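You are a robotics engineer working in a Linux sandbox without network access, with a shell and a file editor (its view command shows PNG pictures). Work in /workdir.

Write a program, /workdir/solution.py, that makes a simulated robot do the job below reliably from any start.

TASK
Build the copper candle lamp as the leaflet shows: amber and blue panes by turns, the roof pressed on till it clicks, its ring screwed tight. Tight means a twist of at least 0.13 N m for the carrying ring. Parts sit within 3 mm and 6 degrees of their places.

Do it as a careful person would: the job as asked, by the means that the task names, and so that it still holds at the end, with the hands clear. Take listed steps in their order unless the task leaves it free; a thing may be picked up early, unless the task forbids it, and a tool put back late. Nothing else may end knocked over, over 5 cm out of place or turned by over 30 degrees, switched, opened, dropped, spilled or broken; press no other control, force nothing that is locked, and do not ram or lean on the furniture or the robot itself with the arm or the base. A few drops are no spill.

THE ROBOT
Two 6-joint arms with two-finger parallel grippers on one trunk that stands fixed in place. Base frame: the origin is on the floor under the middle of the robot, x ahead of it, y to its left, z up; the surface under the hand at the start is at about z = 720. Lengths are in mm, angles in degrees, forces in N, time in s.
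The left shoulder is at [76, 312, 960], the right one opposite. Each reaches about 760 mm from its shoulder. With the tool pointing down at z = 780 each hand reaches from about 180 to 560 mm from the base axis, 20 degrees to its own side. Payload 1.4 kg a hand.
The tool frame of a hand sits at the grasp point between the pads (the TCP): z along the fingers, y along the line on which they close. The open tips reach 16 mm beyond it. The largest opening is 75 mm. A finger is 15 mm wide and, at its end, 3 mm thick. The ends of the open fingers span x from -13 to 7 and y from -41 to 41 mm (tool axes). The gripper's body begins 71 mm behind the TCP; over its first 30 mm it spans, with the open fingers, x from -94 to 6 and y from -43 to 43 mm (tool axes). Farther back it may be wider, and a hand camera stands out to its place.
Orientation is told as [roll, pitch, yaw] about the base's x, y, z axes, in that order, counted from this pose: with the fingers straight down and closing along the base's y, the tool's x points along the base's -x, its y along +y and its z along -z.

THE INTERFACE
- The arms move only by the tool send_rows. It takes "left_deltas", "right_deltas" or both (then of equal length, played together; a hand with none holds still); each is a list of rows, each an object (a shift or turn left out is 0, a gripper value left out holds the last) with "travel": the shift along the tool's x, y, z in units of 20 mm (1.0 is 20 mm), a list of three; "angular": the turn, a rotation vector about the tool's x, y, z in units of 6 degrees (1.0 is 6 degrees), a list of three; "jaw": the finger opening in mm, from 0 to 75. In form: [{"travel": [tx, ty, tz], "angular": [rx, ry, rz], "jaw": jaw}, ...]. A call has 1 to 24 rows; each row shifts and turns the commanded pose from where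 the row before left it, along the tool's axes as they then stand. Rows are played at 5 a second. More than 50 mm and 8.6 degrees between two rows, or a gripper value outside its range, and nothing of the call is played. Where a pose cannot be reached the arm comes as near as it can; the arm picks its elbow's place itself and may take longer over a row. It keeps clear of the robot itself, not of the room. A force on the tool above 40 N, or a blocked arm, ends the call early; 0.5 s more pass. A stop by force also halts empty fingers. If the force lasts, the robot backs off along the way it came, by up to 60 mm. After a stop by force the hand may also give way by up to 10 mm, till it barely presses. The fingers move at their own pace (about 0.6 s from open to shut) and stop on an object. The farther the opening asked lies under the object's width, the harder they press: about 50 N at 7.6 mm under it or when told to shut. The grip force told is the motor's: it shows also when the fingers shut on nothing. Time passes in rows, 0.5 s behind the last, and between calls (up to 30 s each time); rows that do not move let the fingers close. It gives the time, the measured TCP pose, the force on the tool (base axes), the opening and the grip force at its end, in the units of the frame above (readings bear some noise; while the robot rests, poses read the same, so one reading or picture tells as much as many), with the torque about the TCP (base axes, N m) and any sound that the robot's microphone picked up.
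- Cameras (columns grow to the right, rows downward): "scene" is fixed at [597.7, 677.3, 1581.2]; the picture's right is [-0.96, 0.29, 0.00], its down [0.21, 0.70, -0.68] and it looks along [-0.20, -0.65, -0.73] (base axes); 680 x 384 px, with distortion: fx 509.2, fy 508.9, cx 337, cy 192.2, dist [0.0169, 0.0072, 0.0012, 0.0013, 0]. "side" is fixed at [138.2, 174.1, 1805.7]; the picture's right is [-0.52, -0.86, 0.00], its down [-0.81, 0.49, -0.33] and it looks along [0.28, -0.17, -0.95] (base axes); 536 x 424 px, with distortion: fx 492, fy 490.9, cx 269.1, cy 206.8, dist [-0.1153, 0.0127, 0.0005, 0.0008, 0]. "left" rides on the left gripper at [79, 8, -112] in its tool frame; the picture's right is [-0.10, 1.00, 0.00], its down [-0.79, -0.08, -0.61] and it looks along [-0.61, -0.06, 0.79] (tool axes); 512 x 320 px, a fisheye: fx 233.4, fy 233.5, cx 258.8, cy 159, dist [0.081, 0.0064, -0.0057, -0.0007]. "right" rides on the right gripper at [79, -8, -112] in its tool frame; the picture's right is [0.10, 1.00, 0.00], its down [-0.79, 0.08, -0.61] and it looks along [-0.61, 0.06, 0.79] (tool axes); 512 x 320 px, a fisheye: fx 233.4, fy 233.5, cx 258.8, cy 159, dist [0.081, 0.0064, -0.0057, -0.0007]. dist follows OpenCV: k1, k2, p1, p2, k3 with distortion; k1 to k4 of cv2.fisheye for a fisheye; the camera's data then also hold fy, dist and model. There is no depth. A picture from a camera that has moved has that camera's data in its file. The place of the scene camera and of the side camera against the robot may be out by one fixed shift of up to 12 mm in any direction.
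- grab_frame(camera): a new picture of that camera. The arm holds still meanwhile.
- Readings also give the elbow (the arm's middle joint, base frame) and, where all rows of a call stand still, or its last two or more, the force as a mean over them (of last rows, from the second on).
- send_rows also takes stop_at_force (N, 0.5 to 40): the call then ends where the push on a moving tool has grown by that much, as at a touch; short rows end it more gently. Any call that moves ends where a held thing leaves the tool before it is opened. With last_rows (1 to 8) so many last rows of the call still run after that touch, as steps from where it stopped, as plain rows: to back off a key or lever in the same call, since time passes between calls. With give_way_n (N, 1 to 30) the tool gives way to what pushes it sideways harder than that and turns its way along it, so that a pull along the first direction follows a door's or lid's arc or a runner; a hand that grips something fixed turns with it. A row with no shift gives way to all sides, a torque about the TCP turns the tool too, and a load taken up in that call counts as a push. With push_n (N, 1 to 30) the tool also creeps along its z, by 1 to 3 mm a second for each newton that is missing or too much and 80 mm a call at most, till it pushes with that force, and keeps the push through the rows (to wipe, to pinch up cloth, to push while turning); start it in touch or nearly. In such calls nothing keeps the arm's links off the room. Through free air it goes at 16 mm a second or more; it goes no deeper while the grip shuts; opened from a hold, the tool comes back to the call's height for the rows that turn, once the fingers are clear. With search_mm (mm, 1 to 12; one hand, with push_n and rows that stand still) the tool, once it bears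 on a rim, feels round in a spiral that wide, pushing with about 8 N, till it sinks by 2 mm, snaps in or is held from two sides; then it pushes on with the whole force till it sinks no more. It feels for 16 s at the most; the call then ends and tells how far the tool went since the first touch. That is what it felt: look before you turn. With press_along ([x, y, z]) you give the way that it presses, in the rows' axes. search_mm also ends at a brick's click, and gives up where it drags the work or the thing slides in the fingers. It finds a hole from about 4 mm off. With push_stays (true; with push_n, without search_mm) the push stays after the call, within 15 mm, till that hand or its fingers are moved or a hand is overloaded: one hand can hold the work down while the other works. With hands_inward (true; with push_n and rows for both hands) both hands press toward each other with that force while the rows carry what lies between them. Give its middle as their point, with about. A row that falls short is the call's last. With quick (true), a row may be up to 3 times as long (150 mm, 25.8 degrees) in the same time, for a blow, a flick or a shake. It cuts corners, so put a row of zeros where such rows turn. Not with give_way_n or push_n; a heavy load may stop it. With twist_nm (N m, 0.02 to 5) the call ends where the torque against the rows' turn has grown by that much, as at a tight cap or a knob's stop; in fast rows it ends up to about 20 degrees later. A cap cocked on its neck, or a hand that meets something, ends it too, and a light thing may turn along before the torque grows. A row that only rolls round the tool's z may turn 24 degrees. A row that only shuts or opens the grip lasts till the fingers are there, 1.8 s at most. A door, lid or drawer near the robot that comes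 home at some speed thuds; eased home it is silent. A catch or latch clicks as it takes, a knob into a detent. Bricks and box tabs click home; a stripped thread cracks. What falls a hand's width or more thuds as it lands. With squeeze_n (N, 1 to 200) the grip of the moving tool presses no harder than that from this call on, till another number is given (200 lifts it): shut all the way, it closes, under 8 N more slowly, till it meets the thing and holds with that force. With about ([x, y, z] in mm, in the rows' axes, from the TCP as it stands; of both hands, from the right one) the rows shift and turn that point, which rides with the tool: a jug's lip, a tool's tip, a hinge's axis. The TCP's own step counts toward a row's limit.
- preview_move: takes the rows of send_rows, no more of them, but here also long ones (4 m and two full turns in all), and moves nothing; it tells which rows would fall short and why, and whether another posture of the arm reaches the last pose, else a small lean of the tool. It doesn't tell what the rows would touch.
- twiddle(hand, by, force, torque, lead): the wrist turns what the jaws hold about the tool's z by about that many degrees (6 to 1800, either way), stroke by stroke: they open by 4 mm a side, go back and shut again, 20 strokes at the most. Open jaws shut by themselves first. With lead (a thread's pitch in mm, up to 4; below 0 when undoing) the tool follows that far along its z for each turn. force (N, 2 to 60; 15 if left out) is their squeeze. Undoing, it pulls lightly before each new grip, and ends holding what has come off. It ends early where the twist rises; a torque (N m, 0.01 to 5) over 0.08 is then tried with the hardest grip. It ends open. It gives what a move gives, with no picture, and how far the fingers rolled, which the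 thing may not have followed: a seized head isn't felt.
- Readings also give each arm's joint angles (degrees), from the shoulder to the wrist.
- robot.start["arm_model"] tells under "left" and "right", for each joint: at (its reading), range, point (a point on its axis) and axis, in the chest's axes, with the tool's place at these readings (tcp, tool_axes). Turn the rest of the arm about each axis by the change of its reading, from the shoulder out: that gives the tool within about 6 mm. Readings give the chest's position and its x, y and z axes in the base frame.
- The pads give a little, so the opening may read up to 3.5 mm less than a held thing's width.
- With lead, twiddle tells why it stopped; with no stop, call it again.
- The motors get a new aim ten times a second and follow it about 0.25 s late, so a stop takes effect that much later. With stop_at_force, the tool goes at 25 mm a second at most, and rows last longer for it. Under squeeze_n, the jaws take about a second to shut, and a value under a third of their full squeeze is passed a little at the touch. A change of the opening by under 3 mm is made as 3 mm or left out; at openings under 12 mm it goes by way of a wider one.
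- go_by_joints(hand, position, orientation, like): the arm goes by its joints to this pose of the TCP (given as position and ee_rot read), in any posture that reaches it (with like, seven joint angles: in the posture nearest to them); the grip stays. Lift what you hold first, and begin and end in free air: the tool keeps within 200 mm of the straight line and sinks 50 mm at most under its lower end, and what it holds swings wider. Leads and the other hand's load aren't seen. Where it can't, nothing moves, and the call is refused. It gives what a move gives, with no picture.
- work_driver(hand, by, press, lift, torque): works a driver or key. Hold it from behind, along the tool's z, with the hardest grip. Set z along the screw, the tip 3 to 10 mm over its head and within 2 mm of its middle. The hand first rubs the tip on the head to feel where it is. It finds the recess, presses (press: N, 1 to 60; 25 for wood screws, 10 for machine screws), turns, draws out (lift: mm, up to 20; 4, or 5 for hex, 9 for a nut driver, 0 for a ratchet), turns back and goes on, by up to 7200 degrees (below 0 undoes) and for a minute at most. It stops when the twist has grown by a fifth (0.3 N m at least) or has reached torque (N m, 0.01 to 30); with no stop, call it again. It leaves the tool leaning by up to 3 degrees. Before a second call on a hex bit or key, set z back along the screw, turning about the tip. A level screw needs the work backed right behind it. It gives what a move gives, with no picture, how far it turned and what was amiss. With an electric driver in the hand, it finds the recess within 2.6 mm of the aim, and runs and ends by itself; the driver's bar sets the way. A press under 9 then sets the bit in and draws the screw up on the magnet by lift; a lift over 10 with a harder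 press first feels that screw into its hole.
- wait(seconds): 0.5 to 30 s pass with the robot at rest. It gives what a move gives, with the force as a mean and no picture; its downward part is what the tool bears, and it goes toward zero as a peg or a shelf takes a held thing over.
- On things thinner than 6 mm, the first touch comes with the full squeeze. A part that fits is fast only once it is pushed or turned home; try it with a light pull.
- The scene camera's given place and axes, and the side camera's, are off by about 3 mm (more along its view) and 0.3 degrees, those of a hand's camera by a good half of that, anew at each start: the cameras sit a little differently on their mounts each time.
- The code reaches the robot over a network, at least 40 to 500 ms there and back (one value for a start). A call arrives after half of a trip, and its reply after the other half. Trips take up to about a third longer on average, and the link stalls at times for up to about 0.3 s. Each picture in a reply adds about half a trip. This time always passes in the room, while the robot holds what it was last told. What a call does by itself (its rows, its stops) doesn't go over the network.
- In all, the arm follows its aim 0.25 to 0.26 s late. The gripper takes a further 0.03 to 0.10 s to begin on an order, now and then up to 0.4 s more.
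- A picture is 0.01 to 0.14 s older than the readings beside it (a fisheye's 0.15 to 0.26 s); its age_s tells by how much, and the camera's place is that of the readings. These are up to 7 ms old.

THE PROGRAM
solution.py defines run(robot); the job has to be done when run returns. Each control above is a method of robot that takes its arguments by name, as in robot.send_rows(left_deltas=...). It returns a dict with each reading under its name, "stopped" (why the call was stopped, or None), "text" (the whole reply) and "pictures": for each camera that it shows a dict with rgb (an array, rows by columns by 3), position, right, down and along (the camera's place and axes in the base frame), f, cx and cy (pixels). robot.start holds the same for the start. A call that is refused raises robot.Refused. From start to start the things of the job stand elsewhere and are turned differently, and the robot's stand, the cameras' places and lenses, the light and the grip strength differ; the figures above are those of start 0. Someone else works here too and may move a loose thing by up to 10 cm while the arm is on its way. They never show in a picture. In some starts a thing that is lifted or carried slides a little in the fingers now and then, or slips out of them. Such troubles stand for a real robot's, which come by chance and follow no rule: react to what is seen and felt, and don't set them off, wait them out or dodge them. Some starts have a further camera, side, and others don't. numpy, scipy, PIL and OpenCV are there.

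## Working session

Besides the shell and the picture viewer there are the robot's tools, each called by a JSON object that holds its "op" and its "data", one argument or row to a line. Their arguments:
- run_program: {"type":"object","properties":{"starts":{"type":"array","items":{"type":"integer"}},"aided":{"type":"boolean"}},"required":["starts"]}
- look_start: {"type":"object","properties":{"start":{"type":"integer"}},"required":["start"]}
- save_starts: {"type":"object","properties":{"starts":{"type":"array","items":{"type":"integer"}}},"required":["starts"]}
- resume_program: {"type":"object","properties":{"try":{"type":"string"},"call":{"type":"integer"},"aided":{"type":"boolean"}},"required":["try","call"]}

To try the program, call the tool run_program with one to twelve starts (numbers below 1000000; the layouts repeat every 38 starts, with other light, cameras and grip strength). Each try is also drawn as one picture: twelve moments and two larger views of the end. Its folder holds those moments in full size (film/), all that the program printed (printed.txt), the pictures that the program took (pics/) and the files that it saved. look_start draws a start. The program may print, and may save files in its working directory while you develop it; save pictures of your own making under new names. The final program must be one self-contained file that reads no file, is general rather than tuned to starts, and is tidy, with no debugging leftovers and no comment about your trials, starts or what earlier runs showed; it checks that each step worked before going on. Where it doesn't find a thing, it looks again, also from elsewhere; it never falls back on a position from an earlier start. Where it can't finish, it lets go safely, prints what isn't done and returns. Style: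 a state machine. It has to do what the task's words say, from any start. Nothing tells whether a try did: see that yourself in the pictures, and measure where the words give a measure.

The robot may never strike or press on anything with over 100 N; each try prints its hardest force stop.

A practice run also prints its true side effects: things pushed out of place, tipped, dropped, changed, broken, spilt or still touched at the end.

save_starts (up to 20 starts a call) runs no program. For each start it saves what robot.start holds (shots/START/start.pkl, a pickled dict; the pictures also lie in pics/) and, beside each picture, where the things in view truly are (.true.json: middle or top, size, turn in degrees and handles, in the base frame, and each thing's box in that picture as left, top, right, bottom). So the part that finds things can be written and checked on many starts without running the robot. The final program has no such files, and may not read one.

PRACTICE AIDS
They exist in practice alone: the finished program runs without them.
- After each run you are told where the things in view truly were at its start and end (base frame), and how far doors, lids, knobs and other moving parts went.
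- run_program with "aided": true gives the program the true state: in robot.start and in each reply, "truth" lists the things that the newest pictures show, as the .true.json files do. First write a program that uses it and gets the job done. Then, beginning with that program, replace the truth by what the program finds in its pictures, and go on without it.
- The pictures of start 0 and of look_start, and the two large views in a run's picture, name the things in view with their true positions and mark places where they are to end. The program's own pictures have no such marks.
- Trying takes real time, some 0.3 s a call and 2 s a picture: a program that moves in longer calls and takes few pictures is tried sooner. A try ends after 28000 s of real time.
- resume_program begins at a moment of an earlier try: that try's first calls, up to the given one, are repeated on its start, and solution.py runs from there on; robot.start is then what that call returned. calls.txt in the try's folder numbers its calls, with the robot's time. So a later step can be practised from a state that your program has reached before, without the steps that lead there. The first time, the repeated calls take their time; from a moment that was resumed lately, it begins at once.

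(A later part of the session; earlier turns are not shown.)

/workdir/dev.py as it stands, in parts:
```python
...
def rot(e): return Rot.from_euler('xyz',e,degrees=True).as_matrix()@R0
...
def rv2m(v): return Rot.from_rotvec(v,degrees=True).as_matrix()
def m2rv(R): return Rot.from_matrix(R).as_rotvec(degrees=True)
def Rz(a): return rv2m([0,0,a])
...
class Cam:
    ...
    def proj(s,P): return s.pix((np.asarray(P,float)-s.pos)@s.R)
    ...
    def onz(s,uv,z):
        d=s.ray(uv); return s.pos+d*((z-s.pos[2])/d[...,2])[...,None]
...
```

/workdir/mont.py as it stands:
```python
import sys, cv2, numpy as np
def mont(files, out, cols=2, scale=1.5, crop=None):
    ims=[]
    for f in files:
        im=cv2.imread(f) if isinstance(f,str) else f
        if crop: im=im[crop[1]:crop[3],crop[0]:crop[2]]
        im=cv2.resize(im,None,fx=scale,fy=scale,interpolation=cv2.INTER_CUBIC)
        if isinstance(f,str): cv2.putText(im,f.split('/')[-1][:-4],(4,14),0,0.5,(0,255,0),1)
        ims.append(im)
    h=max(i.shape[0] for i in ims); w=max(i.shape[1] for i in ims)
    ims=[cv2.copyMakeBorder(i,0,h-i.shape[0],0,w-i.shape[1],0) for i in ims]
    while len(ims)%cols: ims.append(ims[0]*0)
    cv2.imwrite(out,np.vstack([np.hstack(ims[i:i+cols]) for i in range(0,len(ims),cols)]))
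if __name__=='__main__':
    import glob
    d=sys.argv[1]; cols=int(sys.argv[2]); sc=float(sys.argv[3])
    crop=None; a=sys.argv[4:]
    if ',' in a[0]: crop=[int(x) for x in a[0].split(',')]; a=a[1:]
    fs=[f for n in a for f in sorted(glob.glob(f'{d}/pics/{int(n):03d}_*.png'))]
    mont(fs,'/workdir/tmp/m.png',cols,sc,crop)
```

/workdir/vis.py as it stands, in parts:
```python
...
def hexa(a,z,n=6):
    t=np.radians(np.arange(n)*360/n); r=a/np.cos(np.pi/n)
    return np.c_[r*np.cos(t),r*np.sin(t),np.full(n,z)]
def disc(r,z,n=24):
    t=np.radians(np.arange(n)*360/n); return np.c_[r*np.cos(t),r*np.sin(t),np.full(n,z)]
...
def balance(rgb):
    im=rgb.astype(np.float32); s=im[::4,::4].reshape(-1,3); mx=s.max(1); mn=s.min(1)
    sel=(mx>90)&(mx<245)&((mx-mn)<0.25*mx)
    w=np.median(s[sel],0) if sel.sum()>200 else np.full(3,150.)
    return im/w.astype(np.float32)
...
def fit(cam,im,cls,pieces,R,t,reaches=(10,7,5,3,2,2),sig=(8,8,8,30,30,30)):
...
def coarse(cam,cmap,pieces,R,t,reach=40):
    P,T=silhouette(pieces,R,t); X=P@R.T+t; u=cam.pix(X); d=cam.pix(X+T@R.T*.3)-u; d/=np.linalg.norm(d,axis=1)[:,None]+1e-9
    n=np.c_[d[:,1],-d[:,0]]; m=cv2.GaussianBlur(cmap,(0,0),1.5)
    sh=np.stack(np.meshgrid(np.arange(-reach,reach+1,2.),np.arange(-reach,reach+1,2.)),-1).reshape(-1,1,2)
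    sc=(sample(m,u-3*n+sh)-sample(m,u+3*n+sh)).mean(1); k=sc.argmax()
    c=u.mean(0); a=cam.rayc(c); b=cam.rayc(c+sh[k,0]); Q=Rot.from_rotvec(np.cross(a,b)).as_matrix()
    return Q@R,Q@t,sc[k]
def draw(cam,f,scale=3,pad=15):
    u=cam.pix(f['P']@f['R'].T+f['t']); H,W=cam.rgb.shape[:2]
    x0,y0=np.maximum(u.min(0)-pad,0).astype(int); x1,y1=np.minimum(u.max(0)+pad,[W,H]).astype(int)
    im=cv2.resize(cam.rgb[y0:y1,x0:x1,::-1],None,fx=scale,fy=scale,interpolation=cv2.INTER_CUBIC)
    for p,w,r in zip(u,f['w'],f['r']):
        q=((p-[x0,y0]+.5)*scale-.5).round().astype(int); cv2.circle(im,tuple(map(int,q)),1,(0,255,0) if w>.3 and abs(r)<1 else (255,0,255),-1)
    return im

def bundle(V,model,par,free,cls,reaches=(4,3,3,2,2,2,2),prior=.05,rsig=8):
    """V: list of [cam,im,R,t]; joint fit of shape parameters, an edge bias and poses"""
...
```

View /workdir/start0/pics/000_scene.png

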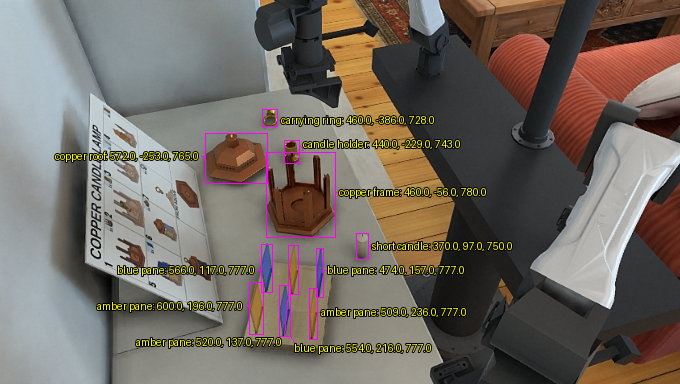

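```bash
cd /workdir; python3 mont.py runs/003_start0 2 1.5 33 38 43 45 48 57; ls runs/003_start0/pics | head -50; cat shots/0/pics/*scene.true.json | python3 -c "
import json,sys
d=json.load(sys.stdin)
d=d if isinstance(d,list) else d.get('things',d)
for t in d: print(t)" | cut -c1-260
```

```text
000_left.json
000_left.png
000_right.json
000_right.png
000_scene.json
000_scene.png
000_side.json
000_side.png
002_right.json
002_right.png
004_right.json
004_right.png
006_right.json
006_right.png
009_right.json
009_right.png
011_right.json
011_right.png
013_right.json
013_right.png
016_right.json
016_right.png
018_right.json
018_right.png
022_right.json
022_right.png
024_right.json
024_right.png
027_right.json
027_right.png
029_right.json
029_right.png
031_right.json
031_right.png
033_right.json
033_right.png
036_right.json
036_right.png
038_right.json
038_right.png
040_right.json
040_right.png
043_right.json
043_right.png
045_right.json
045_right.png
048_right.json
048_right.png
050_right.json
050_right.png
{'name': 'copper frame', 'centre': [460.0, -56.0, 780.0], 'size': [157.0, 136.0, 120.0], 'yaw': -146.0, 'tilt': 0, 'foot_top_z': [720.0, 840.0], 'box': [266, 152, 335, 237]}
{'name': 'candle holder', 'centre': [440.0, -229.0, 743.0], 'size': [38.0, 38.0, 46.0], 'yaw': 93.0, 'tilt': 0, 'foot_top_z': [720.0, 766.0], 'box': [284, 140, 299, 163]}
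{'name': 'short candle', 'centre': [370.0, 97.0, 750.0], 'size': [22.0, 22.0, 61.0], 'yaw': 65.0, 'tilt': 0, 'foot_top_z': [720.0, 781.0], 'box': [356, 233, 368, 259]}
{'name': 'amber pane', 'centre': [509.0, 236.0, 777.0], 'size': [53.0, 3.0, 98.0], 'yaw': -113.0, 'tilt': 0, 'foot_top_z': [728.0, 826.0], 'box': [309, 288, 317, 339]}
{'name': 'blue pane', 'centre': [474.0, 157.0, 777.0], 'size': [53.0, 3.0, 98.0], 'yaw': -113.0, 'tilt': 0, 'foot_top_z': [728.0, 826.0], 'box': [316, 248, 323, 297]}
{'name': 'amber pane', 'centre': [520.0, 137.0, 777.0], 'size': [53.0, 3.0, 98.0], 'yaw': -113.0, 'tilt': 0, 'foot_top_z': [728.0, 826.0], 'box': [288, 245, 298, 294]}
{'name': 'blue pane', 'centre': [554.0, 216.0, 777.0], 'size': [53.0, 3.0, 98.0], 'yaw': -113.0, 'tilt': 0, 'foot_top_z': [728.0, 826.0], 'box': [279, 285, 290, 336]}
{'name': 'amber pane', 'centre': [600.0, 196.0, 777.0], 'size': [53.0, 3.0, 98.0], 'yaw': -113.0, 'tilt': 0, 'foot_top_z': [728.0, 826.0], 'box': [249, 282, 263, 334]}
{'name': 'blue pane', 'centre': [566.0, 117.0, 777.0], 'size': [53.0, 3.0, 98.0], 'yaw': -113.0, 'tilt': 0, 'foot_top_z': [728.0, 826.0], 'box': [261, 244, 272, 292]}
{'name': 'copper roof', 'centre': [572.0, -253.0, 765.0], 'size': [159.0, 138.0, 91.0], 'yaw': -90.0, 'tilt': 0, 'foot_top_z': [720.0, 811.0], 'box': [205, 133, 267, 183]}
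{'name': 'carrying ring', 'centre': [460.0, -386.0, 728.0], 'size': [39.0, 22.0, 50.0], 'yaw': 161.0, 'tilt': 102, 'foot_top_z': [712.0, 744.0], 'box': [262, 109, 277, 126]}
{'name': 'button peg', 'centre': [440.0, 440.0, 748.0], 'size': [18.0, 18.0, 41.0], 'yaw': 180.0, 'tilt': 0, 'foot_top_z': [728.0, 769.0]}
{'name': 'button peg', 'centre': [490.0, 440.0, 748.0], 'size': [18.0, 18.0, 41.0], 'yaw': 180.0, 'tilt': 0, 'foot_top_z': [728.0, 769.0]}
{'name': 'cedar rail', 'centre': [545.0, 440.0, 801.0], 'size': [48.0, 28.0, 146.0], 'yaw': -90.0, 'tilt': 0, 'foot_top_z': [728.0, 874.0]}
{'name': 'drilled stile', 'centre': [390.0, 700.0, 738.0], 'size': [270.0, 34.0, 36.0], 'yaw': -90.0, 'tilt': 0, 'foot_top_z': [720.0, 756.0]}
{'name': 'rail rack', 'centre': [525.0, 440.0, 733.0], 'size': [70.0, 220.0, 26.0], 'yaw': -90.0, 'tilt': 0, 'foot_top_z': [720.0, 746.0]}
```

View /workdir/tmp/m.png

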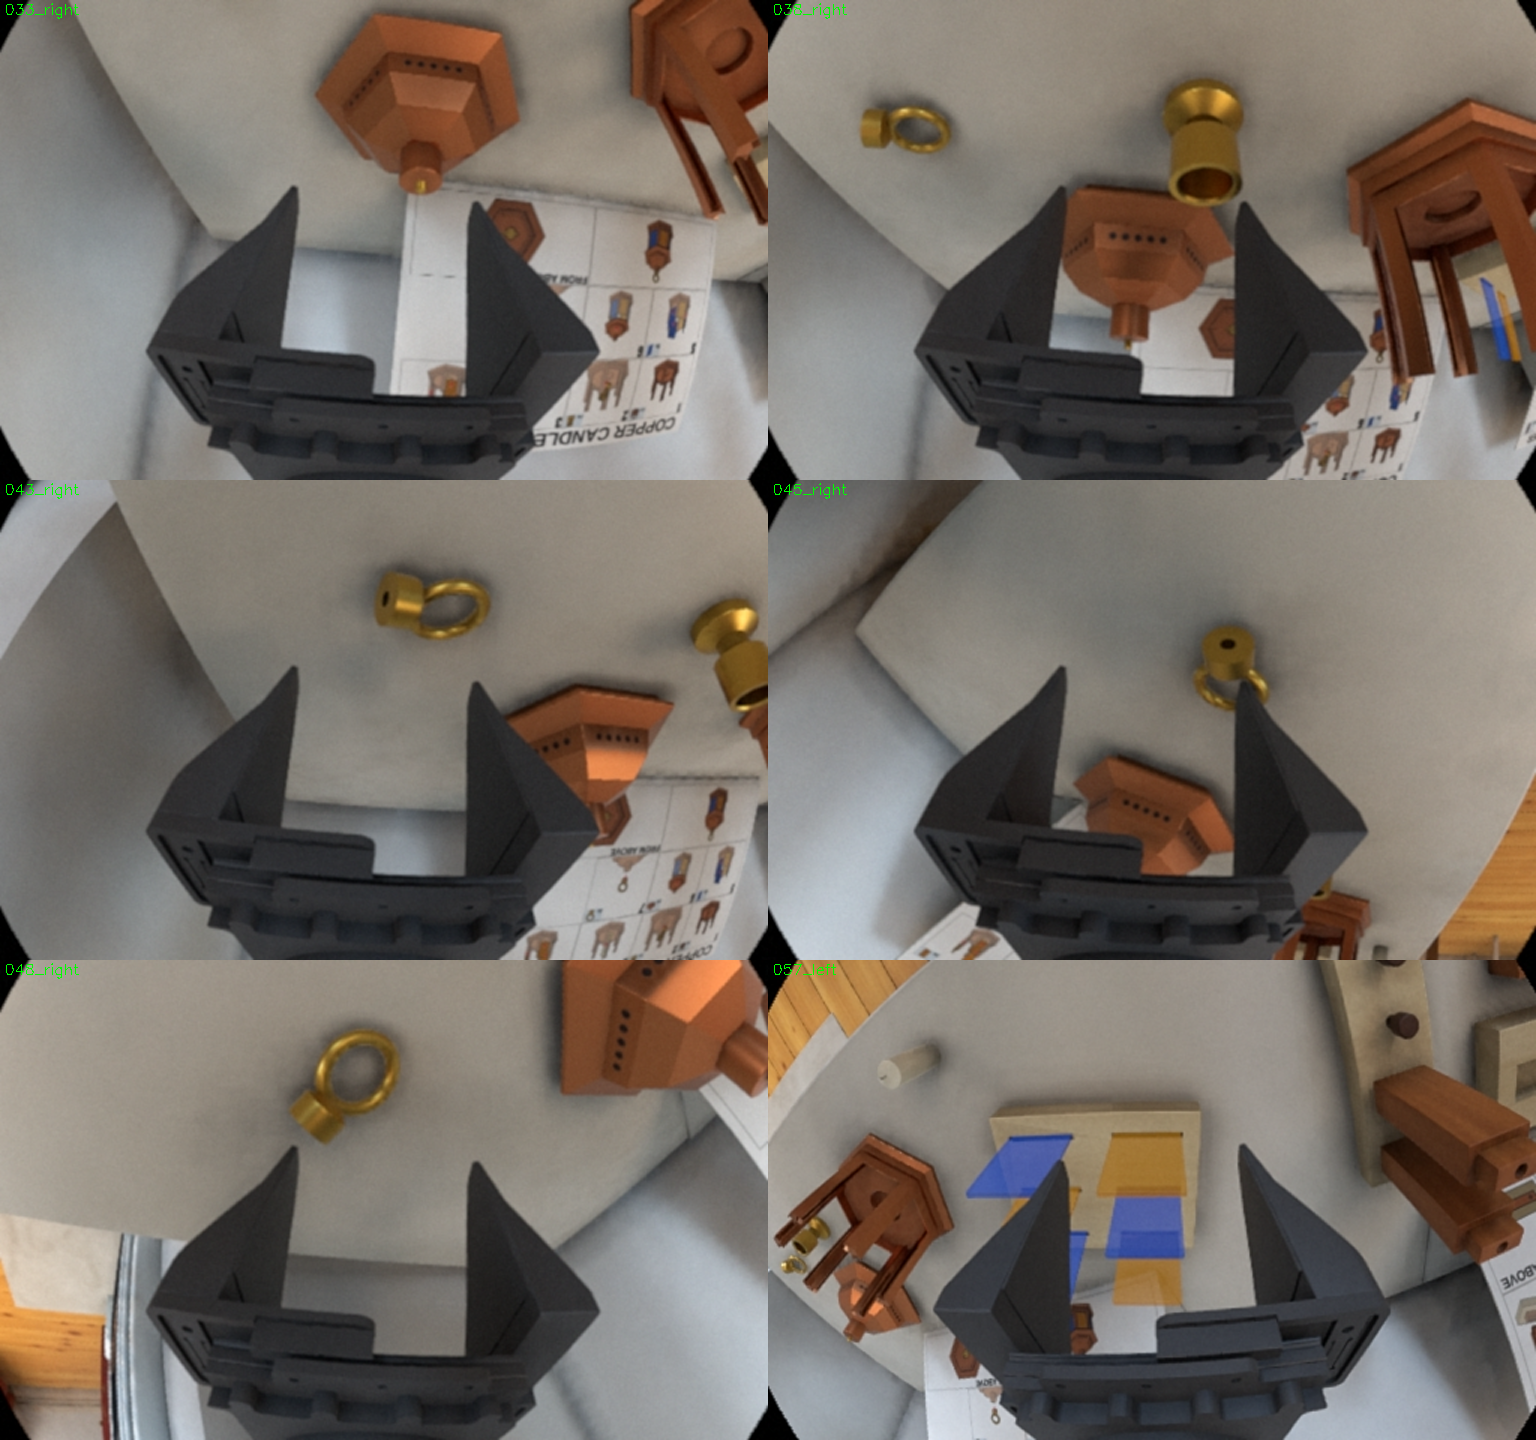

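```bash
cd /workdir; cat > lay.py <<'E'
import json,glob,numpy as np
def layout(s):
    D={}
    for f in glob.glob(f'/workdir/shots/{s}/pics/*.true.json'):
        d=json.load(open(f)); d=d if isinstance(d,list) else d.get('things',d)
        for t in d:
            L=D.setdefault(t['name'],[])
            if not any(np.linalg.norm(np.subtract(t['centre'],u['centre']))<3 for u in L): L.append(t)
    return D
if __name__=='__main__':
    for s in range(38):
        D=layout(s); pg=D.get('button peg')
        g=lambda n: np.array(D[n][0]['centre'][:2]) if n in D else np.full(2,np.nan)
        if pg: p=np.min([t['centre'][:2] for t in pg],0); c=p+[-129,-959]
        else: c=np.full(2,np.nan)
        pan=np.mean([t['centre'][:2] for n in('amber pane','blue pane') for t in D.get(n,[])],0)
        f=lambda v:'%4.0f,%4.0f'%tuple(v)
        print('%2d'%s,'corner',f(c),'| F',f(g('copper frame')),'H',f(g('candle holder')),'C',f(g('short candle')),'Rf',f(g('copper roof')),'Rg',f(g('carrying ring')),'%4.0f'%(D['carrying ring'][0]['yaw'] if 'carrying ring' in D else np.nan),'P',f(pan),'%4.0f'%D['blue pane'][0]['yaw'])
E
python3 lay.py
python3 - <<'E'
import sys; sys.path.insert(0,'/workdir')
from mont import *
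d='/workdir/runs/003_start0/pics/'
c=lambda n,x,y,w=60:cv2.imread(d+n+'.png')[max(0,y-w):max(0,y-w)+2*w,x-w:x+w]
mont([c('038_right',291,95),c('043_right',450,115),c('038_right',245,180),c('043_right',290,85),c('045_right',305,125),c('048_right',232,85),c('033_right',280,85),c('057_left',95,70)],'/workdir/tmp/m.png',4,3.2)
E
```

```text
 0 corner  311,-519 | F  460, -56 H  440,-229 C  370,  97 Rf  572,-253 Rg  460,-386  161 P  537, 176 -113
 1 corner  311,-469 | F  446,  -5 H  446,-338 C  363, 208 Rf  575,-230 Rg  449,-144  162 P  558, 200  -88
 2 corner  311,-369 | F  408, -50 H  539,  20 C  361, 169 Rf  572,-144 Rg  430,-213   66 P  538, 264  -98
 3 corner  261,-469 | F  487, -27 H  360,   5 C  313, 132 Rf  564,-235 Rg  388,-170   51 P  450, 242 -124
 4 corner  211,-519 | F  408, -27 H  284,-127 C  266,  56 Rf  453,-282 Rg  274,-196   88 P  329, 194 -101
 5 corner  261,-519 | F  484, -56 H  333,  -8 C  318, 129 Rf  522,-271 Rg  367,-236  -38 P  452, 165  -77
 6 corner  211,-369 | F  345,  73 H  508, 159 C  285, 294 Rf  474,-146 Rg  262,-221  102 P  450, 332 -101
 7 corner  361,-419 | F  571,  28 H  429,  19 C  392,  82 Rf  609,-180 Rg  472,-270   33 P  506, 249 -105
 8 corner  361,-469 | F  547,  30 H  389,  34 C  395, 136 Rf  611,-257 Rg  424, -71   96 P  549, 228  -91
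 9 corner  311,-419 | F  491,  27 H  448,-167 C  324, 113 Rf  575,-180 Rg  379,-215  -80 P  530, 307 -106
10 corner  261,-469 | F  406, -14 H  524,-202 C  358, 107 Rf  499,-353 Rg  425,-209  168 P  479, 246  -57
11 corner  361,-519 | F  523, -32 H  440,-233 C  382, -74 Rf  625,-280 Rg  403,-161 -174 P  528, 176  -77
12 corner  211,-419 | F  364,  62 H  247, 263 C  216,  70 Rf  451,-133 Rg  349,-257 -149 P  384, 285  -91
13 corner  261,-319 | F  322,  -3 H  399,-228 C  410, 147 Rf  527, -86 Rg  385,-146  -77 P  470, 284 -101
14 corner  311,-419 | F  481,  19 H  603, -29 C  347, -34 Rf  543,-229 Rg  380,-198  -36 P  515, 280  -82
15 corner  361,-469 | F  505,  19 H  386, -43 C  398, 111 Rf  510,-282 Rg  506,-136  -27 P  483, 238  -91
16 corner  311,-419 | F  379,  42 H  546, -21 C  332, 163 Rf  567,-175 Rg  457,-250  177 P  482, 302  -57
17 corner  361,-419 | F  500, -23 H  641, -59 C  473, 148 Rf  527,-311 Rg  432,-184   82 P  522, 291  -76
18 corner  261,-469 | F  498,  35 H  389, -97 C  405, 244 Rf  509,-261 Rg  351,-250 -156 P  507, 222  -90
19 corner  361,-419 | F  567,  -8 H  425, -82 C  407, 198 Rf  596,-257 Rg  420,-302  -77 P  552, 272  -57
20 corner  311,-469 | F  516,   0 H  354, -42 C  407, -22 Rf  617,-252 Rg  427,-260 -138 P  463, 250  -80
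21 corner  311,-519 | F  527, -32 H  387,-136 C  401,  58 Rf  561,-250 Rg  438,-254   16 P  526, 198  -93
22 corner  261,-469 | F  484,  -9 H  397,-363 C  344, 102 Rf  501,-210 Rg  317,-238  142 P  494, 210  -90
23 corner  261,-519 | F  468, -20 H  546,-158 C  347, -50 Rf  512,-279 Rg  332,-152 -100 P  428, 177 -104
24 corner  311,-519 | F  421, -50 H  488,-284 C  390, 109 Rf  629,-280 Rg  493,-388  -61 P  520, 180  -95
25 corner  261,-369 | F  455,  48 H  602, -49 C  299, 228 Rf  544,-236 Rg  390,-175    1 P  459, 321 -104
26 corner  261,-469 | F  506,  14 H  321,  -2 C  320, 118 Rf  477,-313 Rg  484,-126  177 P  495, 220 -109
27 corner  261,-419 | F  486,  77 H  390,-161 C  358, 219 Rf  514,-211 Rg  452, -64  -48 P  521, 279  -89
28 corner  311,-419 | F  431, -26 H  359,-195 C  505, 132 Rf  668,-203 Rg  444,-214   43 P  436, 296 -118
29 corner  311,-469 | F  449, -63 H  387,  60 C  417, 206 Rf  571,-239 Rg  413,-190 -169 P  527, 174  -97
30 corner  311,-419 | F  548,  29 H  389, -70 C  353,  48 Rf  544,-182 Rg  422,-157  113 P  468, 240  -85
31 corner  361,-519 | F  525, -90 H  448,-383 C  555,  18 Rf  613,-290 Rg  452,-288  -80 P  489, 186  -88
32 corner  261,-469 | F  452, -39 H  349,-200 C  385,  88 Rf  504,-226 Rg  309, -23   87 P  478, 217  -95
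33 corner  311,-469 | F  484,   4 H  529,-132 C  365, 178 Rf  579,-260 Rg  382,-177 -153 P  518, 224  -98
34 corner  311,-469 | F  543,   5 H  380,-190 C  355, 107 Rf  557,-216 Rg  381, -24  106 P  531, 240 -108
35 corner  261,-519 | F  457, -40 H  302, -92 C  323, 156 Rf  491,-369 Rg  353,-282  166 P  473, 165  -79
36 corner  211,-469 | F  425, -55 H  294, -74 C  248, 130 Rf  545,-287 Rg  362,-227   83 P  368, 185  -90
37 corner  261,-419 | F  475,  71 H  334,   5 C  365, 120 Rf  479,-129 Rg  335,-107 -151 P  485, 309  -84
```

View /workdir/tmp/m.png

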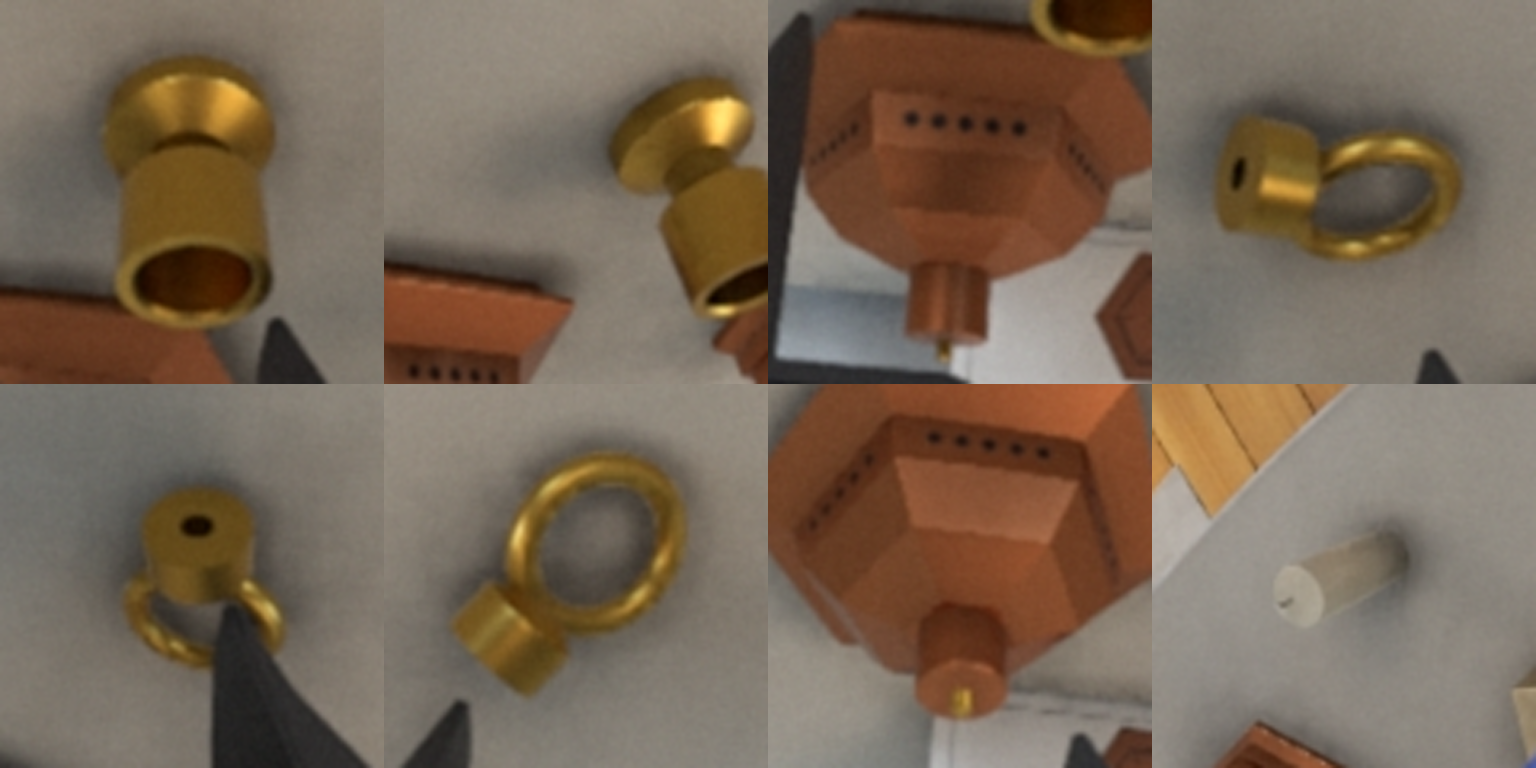

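```bash
cd /workdir; cat > t6.py <<'E'
from vis import *
from mont import mont
import sys
def roof_model(asx=57,ze0=10,ze1=13,ab=46,zb0=24,zb1=33,am=32,zm=50,at=11,zt=62,rk=11,zk=82,a0=69):
    return [np.r_[hexa(asx,0),hexa(asx,ze0)],np.r_[hexa(a0,ze0),hexa(a0,ze1),hexa(ab,zb0)],np.r_[hexa(ab,ze1),hexa(ab,zb1),hexa(am,zm),hexa(at,zt)],np.r_[disc(rk,zm),disc(rk,zk)]]
def holder_model(z1=5,rn=6.5,z2=12,z3=22,rc=14,H=46,r0=19):
    return [np.r_[disc(r0,0),disc(r0,z1),disc(rn,z2)],np.r_[disc(rn,z1),disc(rn,z3+2)],np.r_[disc(rc,z3),disc(rc,H)]]
def ring_model(rc=11,hc=13,rt=3,zc=30.5,ro=19.5):
    a=np.radians(np.arange(0,361,15.)); b=np.radians(np.arange(0,360,30.))
    C=[np.c_[(ro-rt+rt*np.cos(b))*np.cos(t),rt*np.sin(b),zc+(ro-rt+rt*np.cos(b))*np.sin(t)] for t in a]
    return [np.r_[disc(rc,0),disc(rc,hc)]]+[np.r_[p,q] for p,q in zip(C,C[1:])]
def views(name,model,cls,poses,maxd,minq):
    V=[];ims=[]
    for f in ['003_start0','005_start0','006_start0','006_start10','006_start25']:
        for l in pickle.load(open(f'runs/{f}/log.pkl','rb')):
            if isinstance(l,dict) and 'pic' in l: pic=l['pic']
            else: pic=list(l['pictures'].values())[0]
            tr=[t for t in l['truth'] or [] if t['name']==name]
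            if not tr or pic['model']!='fisheye': continue
            cam=Cam(pic); c=np.array(tr[0]['centre'])
            u=cam.proj(c)
            if np.linalg.norm(c-cam.pos)>maxd or not(40<u[0]<470 and 25<u[1]<200): continue
            im=balance(cam.rgb); best=None
            for Ro,to in poses(tr[0]):
                R,t,sc=coarse(cam,cls(im),model,cam.R.T@Ro,cam.R.T@(to-cam.pos),reach=26)
                if best is None or sc>best[2]: best=R,t,sc
            r=fit(cam,im,cls,model,*best[:2],reaches=(5,4,3,2,2),sig=(3,3,3,8,8,8))
            if r['good']>minq: V.append([cam,im,r['R'],r['t']])
    return V
def show(V,m,cls,k=8,scale=3):
    V=sorted(V,key=lambda v:np.linalg.norm(v[3]))[:k]
    mont([draw(c,fit(c,im,cls,m,R,t,reaches=(2,2)),scale) for c,im,R,t in V],'tmp/m.png',4,1)
if __name__=='__main__':
  import inspect
  dflt=lambda f:{k:v.default for k,v in inspect.signature(f).parameters.items()}
  w=sys.argv[1]
  if w=='roof':
    V=views('copper roof',roof_model(),copper,lambda t:[(Rz(t['yaw']),np.r_[t['centre'][:2],720.])],420,.4); print(len(V))
    p=dflt(roof_model); free=[k for k in p if k not in('a0',)]
    for i in range(3): p=bundle(V,roof_model,p,free,copper)
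    show(V,roof_model(**p),copper,8,2)
  if w=='holder':
    V=views('candle holder',holder_model(),brass,lambda t:[(np.eye(3),np.r_[t['centre'][:2],720.])],300,.5); print(len(V))
    p=dflt(holder_model); free=[k for k in p if k not in('r0','H')]
    for i in range(3): p=bundle(V,holder_model,p,free,brass)
    show(V,holder_model(**p),brass,8,4)
  if w=='ring':
    def poses(t):
        for y in range(0,360,15):
            R=Rz(y)@rv2m([102,0,0]); yield R,np.array(t['centre'])-R@[0,0,25]
    V=views('carrying ring',ring_model(),brass,poses,260,.5); print(len(V))
    p=dflt(ring_model); free=[k for k in p if k not in('ro',)]
    for i in range(2): p=bundle(V,ring_model,p,free,brass)
    show(V,ring_model(**p),brass,8,4)
E
time python3 t6.py roof; cp tmp/m.png tmp/m1.png; time python3 t6.py holder;  cp tmp/m.png tmp/m2.png; time python3 t6.py ring; python3 -c "
from mont import *
mont(['tmp/m1.png','tmp/m2.png','tmp/m.png'],'tmp/m3.png',1,.8)"
```

```text
24
{'asx': 62.6, 'ze0': 5.8, 'ze1': 6.7, 'ab': 46.6, 'zb0': 22.2, 'zb1': 30.7, 'am': 34.2, 'zm': 46.4, 'at': 10.6, 'zt': 61.4, 'rk': 13.4, 'zk': 78.9, 'a0': 69} bias 0.17 good/rms [0.69 0.34]
sd {'asx': 0.43, 'ze0': 0.39, 'ze1': 0.4, 'ab': 0.18, 'zb0': 0.73, 'zb1': 0.44, 'am': 0.29, 'zm': 0.46, 'at': 1.54, 'zt': 1.07, 'rk': 0.08, 'zk': 0.35}
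{'asx': 69.0, 'ze0': 0.1, 'ze1': -0.0, 'ab': 46.6, 'zb0': 15.2, 'zb1': 24.2, 'am': 34.6, 'zm': 39.9, 'at': 7.6, 'zt': 56.8, 'rk': 13.0, 'zk': 73.0, 'a0': 69} bias 0.60 good/rms [0.7  0.28]
sd {'asx': 0.03, 'ze0': 0.22, 'ze1': 0.06, 'ab': 0.18, 'zb0': 0.67, 'zb1': 0.32, 'am': 0.27, 'zm': 0.31, 'at': 1.53, 'zt': 1.01, 'rk': 0.08, 'zk': 0.13}
{'asx': 69.0, 'ze0': 0.1, 'ze1': 0.0, 'ab': 46.6, 'zb0': 15.7, 'zb1': 24.2, 'am': 34.6, 'zm': 39.8, 'at': 7.7, 'zt': 56.9, 'rk': 13.1, 'zk': 72.8, 'a0': 69} bias 0.46 good/rms [0.7  0.27]
sd {'asx': 0.03, 'ze0': 0.22, 'ze1': 0.06, 'ab': 0.18, 'zb0': 0.55, 'zb1': 0.32, 'am': 0.27, 'zm': 0.31, 'at': 1.53, 'zt': 1.01, 'rk': 0.08, 'zk': 0.13}
5
{'z1': 7.6, 'rn': 6.5, 'z2': 12.0, 'z3': 23.6, 'rc': 15.0, 'H': 46, 'r0': 19} bias -0.44 good/rms [0.97 0.32]
sd {'z1': 0.32, 'rn': 1.79, 'z2': 1.79, 'z3': 0.51, 'rc': 0.06}
{'z1': 7.6, 'rn': 6.5, 'z2': 12.0, 'z3': 23.6, 'rc': 15.0, 'H': 46, 'r0': 19} bias -0.40 good/rms [0.97 0.32]
sd {'z1': 0.32, 'rn': 1.79, 'z2': 1.79, 'z3': 0.49, 'rc': 0.06}
{'z1': 7.7, 'rn': 6.5, 'z2': 12.0, 'z3': 23.5, 'rc': 15.0, 'H': 46, 'r0': 19} bias -0.43 good/rms [0.96 0.32]
sd {'z1': 0.31, 'rn': 1.79, 'z2': 1.79, 'z3': 0.41, 'rc': 0.06}
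6
{'rc': 11.2, 'hc': 11.8, 'rt': 2.9, 'zc': 30.8, 'ro': 19.5} bias -0.34 good/rms [0.69 0.58]
sd {'rc': 0.05, 'hc': 0.17, 'rt': 0.05, 'zc': 0.1}
{'rc': 11.2, 'hc': 11.5, 'rt': 2.8, 'zc': 31.2, 'ro': 19.5} bias -0.26 good/rms [0.7  0.58]
sd {'rc': 0.05, 'hc': 0.16, 'rt': 0.05, 'zc': 0.1}
real	0m2.323s
user	0m2.631s
sys	0m0.147s

real	0m0.628s
user	0m0.774s
sys	0m0.060s

real	0m1.492s
user	0m1.660s
sys	0m0.131s
```

View /workdir/tmp/m3.png

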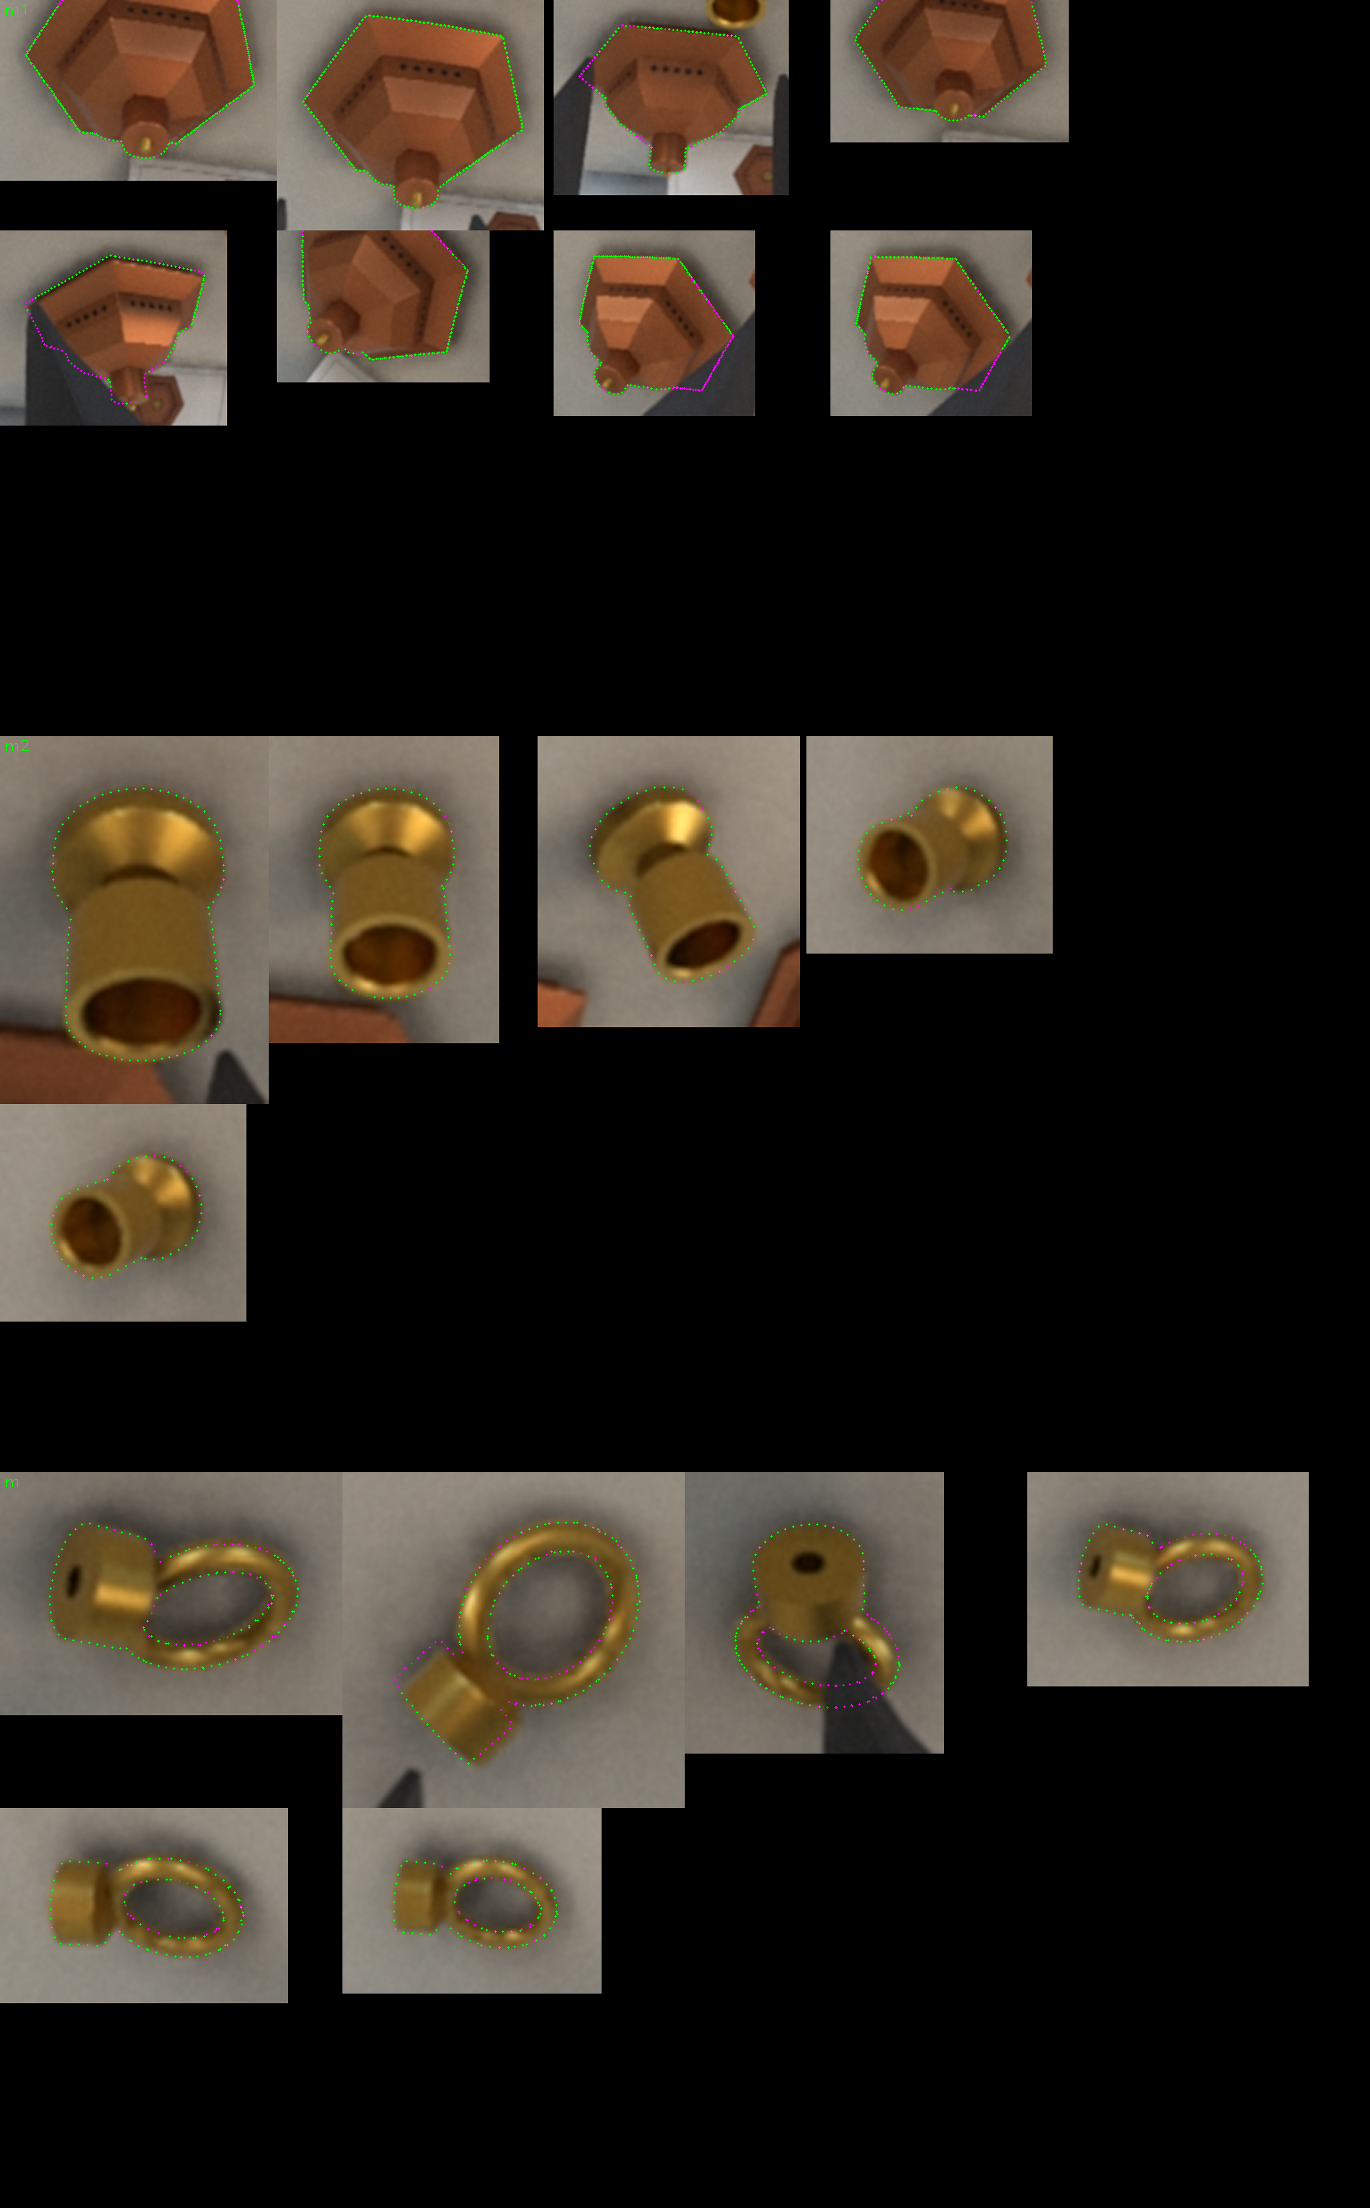

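```bash
cd /workdir
python3 - <<'E'
from dev import *
st=pickle.load(open('shots/0/start.pkl','rb'))
c=Cam(st['pictures']['scene'])
for z in (870,893): print(z,c.onz(np.array([[373,50],[400,38],[600,305],[680,275.]]),z))
print(st['pictures']['left']['position'],st['pictures']['left']['right'],st['left_position'],st['left_ee_rot'],st['pictures']['left'].keys())
for s in range(0,38,4):
    st=pickle.load(open(f'shots/{s}/start.pkl','rb')); print(s,st['left_position'],st['right_position'],st['right_ee_rot'],list(st['pictures']))
    for h in ('left',):
        c=Cam(st['pictures'][h]); R=rot(st[h+'_ee_rot']); print('   ',R.T@(c.pos-st[h+'_position']),m2rv(R.T@c.R))
E
python3 t5.py 2>&1 | sed -n '15,21p'
```

```text
870 [[ 170.63 -404.99  870.  ]
 [  82.66 -439.06  870.  ]
 [  80.54  397.24  870.  ]
 [ -78.73  386.5   870.  ]]
893 [[ 184.44 -369.99  893.  ]
 [  99.32 -402.96  893.  ]
 [  97.26  406.29  893.  ]
 [ -56.85  395.91  893.  ]]
[ 243.2  538.9 1064.7] [0.09 1.   0.01] [323.1, 533.5, 952.2] [0.7, 0.0, 0.3] dict_keys(['position', 'right', 'down', 'along', 'f', 'cx', 'cy', 'fy', 'dist', 'model', 'age_s', 'rgb'])
0 [323.1, 533.5, 952.2] [360.5, -161.2, 952.2] [0.3, -0.1, 0.2] ['scene', 'right', 'left', 'side']
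    [  79.87    7.19 -112.42] [-28.49 -31.41  91.78]
4 [296.8, 152.6, 978.9] [320.9, -92.0, 951.1] [0.5, -0.1, 0.2] ['scene', 'right', 'left', 'side']
    [  79.24    6.99 -112.59] [-28.34 -31.47  91.67]
8 [274.4, 576.0, 952.6] [289.6, -416.2, 948.8] [-0.5, 0.2, -0.3] ['scene', 'right', 'left', 'side']
    [  78.87    7.19 -112.59] [-28.45 -31.4   91.87]
12 [355.6, 358.7, 951.7] [270.4, -46.0, 989.6] [0.2, -0.3, 0.2] ['scene', 'right', 'left', 'side']
    [  78.48    8.76 -112.6 ] [-28.45 -31.28  91.71]
16 [209.7, 513.7, 1016.8] [295.7, -400.3, 950.4] [-0.3, 0.4, -0.2] ['scene', 'right', 'left', 'side']
    [  78.68    8.36 -112.67] [-28.5  -31.26  91.7 ]
20 [297.8, 559.3, 951.2] [319.6, -98.8, 951.4] [0.5, -0.1, 0.2] ['scene', 'right', 'left', 'side']
    [  78.27    7.89 -112.65] [-28.47 -31.46  91.79]
24 [291.1, 162.7, 1000.9] [266.3, -454.6, 951.6] [-0.6, 0.1, -0.3] ['scene', 'right', 'left', 'side']
    [  78.74    8.4  -112.51] [-28.48 -31.33  91.8 ]
28 [219.6, 506.1, 1008.0] [268.6, -51.0, 1006.8] [-0.3, 0.0, 0.1] ['scene', 'right', 'left', 'side']
    [  78.78    7.26 -112.5 ] [-28.44 -31.26  91.88]
32 [338.8, 262.4, 950.5] [269.2, -52.7, 980.7] [0.0, -0.3, 0.0] ['scene', 'right', 'left', 'side']
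    [  78.96    8.09 -112.66] [-28.42 -31.32  91.72]
36 [240.2, 484.6, 972.9] [256.5, -92.7, 1008.5] [0.4, 0.0, 0.1] ['scene', 'right', 'left', 'side']
    [  79.86    7.23 -112.39] [-28.51 -31.36  91.79]
off+cam+sag
  (0, 'right') rms [0.34 0.29 0.13 0.92 0.9  0.95] off [ 0.2 -0.6 -0.7 -0.  -0.8 -0.5] [ 0.1 -0.  -0.1  0.   2.1 -0.7] [ 0.1  0.9  0.6  1.1 -0.2  0. ]
  (0, 'left') rms [0.33 0.2  0.21 1.07 1.11 1.21] off [ 1.1  1.8 -1.6  3.1  0.2 -3. ] [ 0.2  0.4  0.1 -2.2  1.5 -2.2] [-0.4  0.5 -0.1  1.2  0.1  0. ]
  (10, 'right') rms [0.16 0.22 0.09 0.53 1.06 0.58] off [-0.6  1.4 -1.   2.  -0.6  2.4] [ 0.3  0.   0.1 -0.4 -0.3 -0.9] [-0.3 -0.1 -0.4  1.2 -0.3  0. ]
  (10, 'left') rms [0.21 0.29 0.16 0.92 0.86 0.73] off [-0.5 -1.6  0.4 -3.   0.3 -2.6] [ 0.3  0.1  0.  -1.6 -0.1  0.6] [ 1.2 -0.1  1.2  1.  -1.3  0. ]
  (25, 'right') rms [0.35 0.14 0.23 0.83 0.72 0.29] off [-0.2 -1.2  1.2 -1.3  0.6  2.5] [ 0.   0.1  0.  -0.4  0.8 -0.2] [ 0.7 -0.2  0.2  1.1 -1.1  0. ]
  (25, 'left') rms [0.26 0.31 0.14 0.87 0.9  0.6 ] off [-0.5 -1.2  2.  -3.7  0.2 -2.9] [ 0.  -0.  -0.   0.  -0.2  1.4] [ 1.5 -1.6  1.   1.  -1.2  0. ]
```

```bash
cd /workdir; df -h . | tail -1; cat runs/006_start0/pics/003_right.json 2>/dev/null | head -c 700; ls runs/006_start0 runs/006_start0/pics | head -24; head -5 runs/006_start0/calls.txt | cut -c1-200; python3 - <<'E'
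import pickle,numpy as np
D=pickle.load(open('/workdir/tmp/cal.pkl','rb'))
for k,d in D.items(): print(k,np.mean([x['cp'] for x in d],0).round(2),np.std([x['cp'] for x in d],0).round(2))
E
```

```text
/dev/vda        252G  1.8G   80G   3% /
{"position": [325.8, -113.4, 1011.9], "right": [-0.5145, 0.8247, -0.235], "down": [0.5436, 0.5257, 0.6542], "along": [0.663, 0.2089, -0.7189], "f": 233.4, "cx": 258.8, "cy": 159.0, "fy": 233.5, "dist": [0.081, 0.0064, -0.0057, -0.0007], "model": "fisheye", "age_s": 0.221}runs/006_start0:
calls.txt
film
film.png
log.pkl
pics
printed.txt
solution.py

runs/006_start0/pics:
000_left.json
000_left.png
000_right.json
000_right.png
000_scene.json
000_scene.png
000_side.json
000_side.png
003_right.json
003_right.png
006_right.json
006_right.png
008_right.json
008_right.png
1 2.0 s send_rows
2 3.5 s send_rows
3 3.7 s grab_frame
4 6.2 s send_rows
5 6.3 s grab_frame
(0, 'right') [  78.95   -7.75 -113.15] [0.28 0.36 0.31]
(0, 'left') [  78.98    7.16 -112.8 ] [0.54 0.37 0.2 ]
(10, 'right') [  79.02   -7.76 -113.04] [0.25 0.26 0.22]
(10, 'left') [  79.07    8.11 -112.53] [0.57 0.34 0.25]
(25, 'right') [  78.84   -7.58 -112.95] [0.33 0.33 0.2 ]
(25, 'left') [  78.7     8.03 -112.57] [0.39 0.37 0.36]
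```

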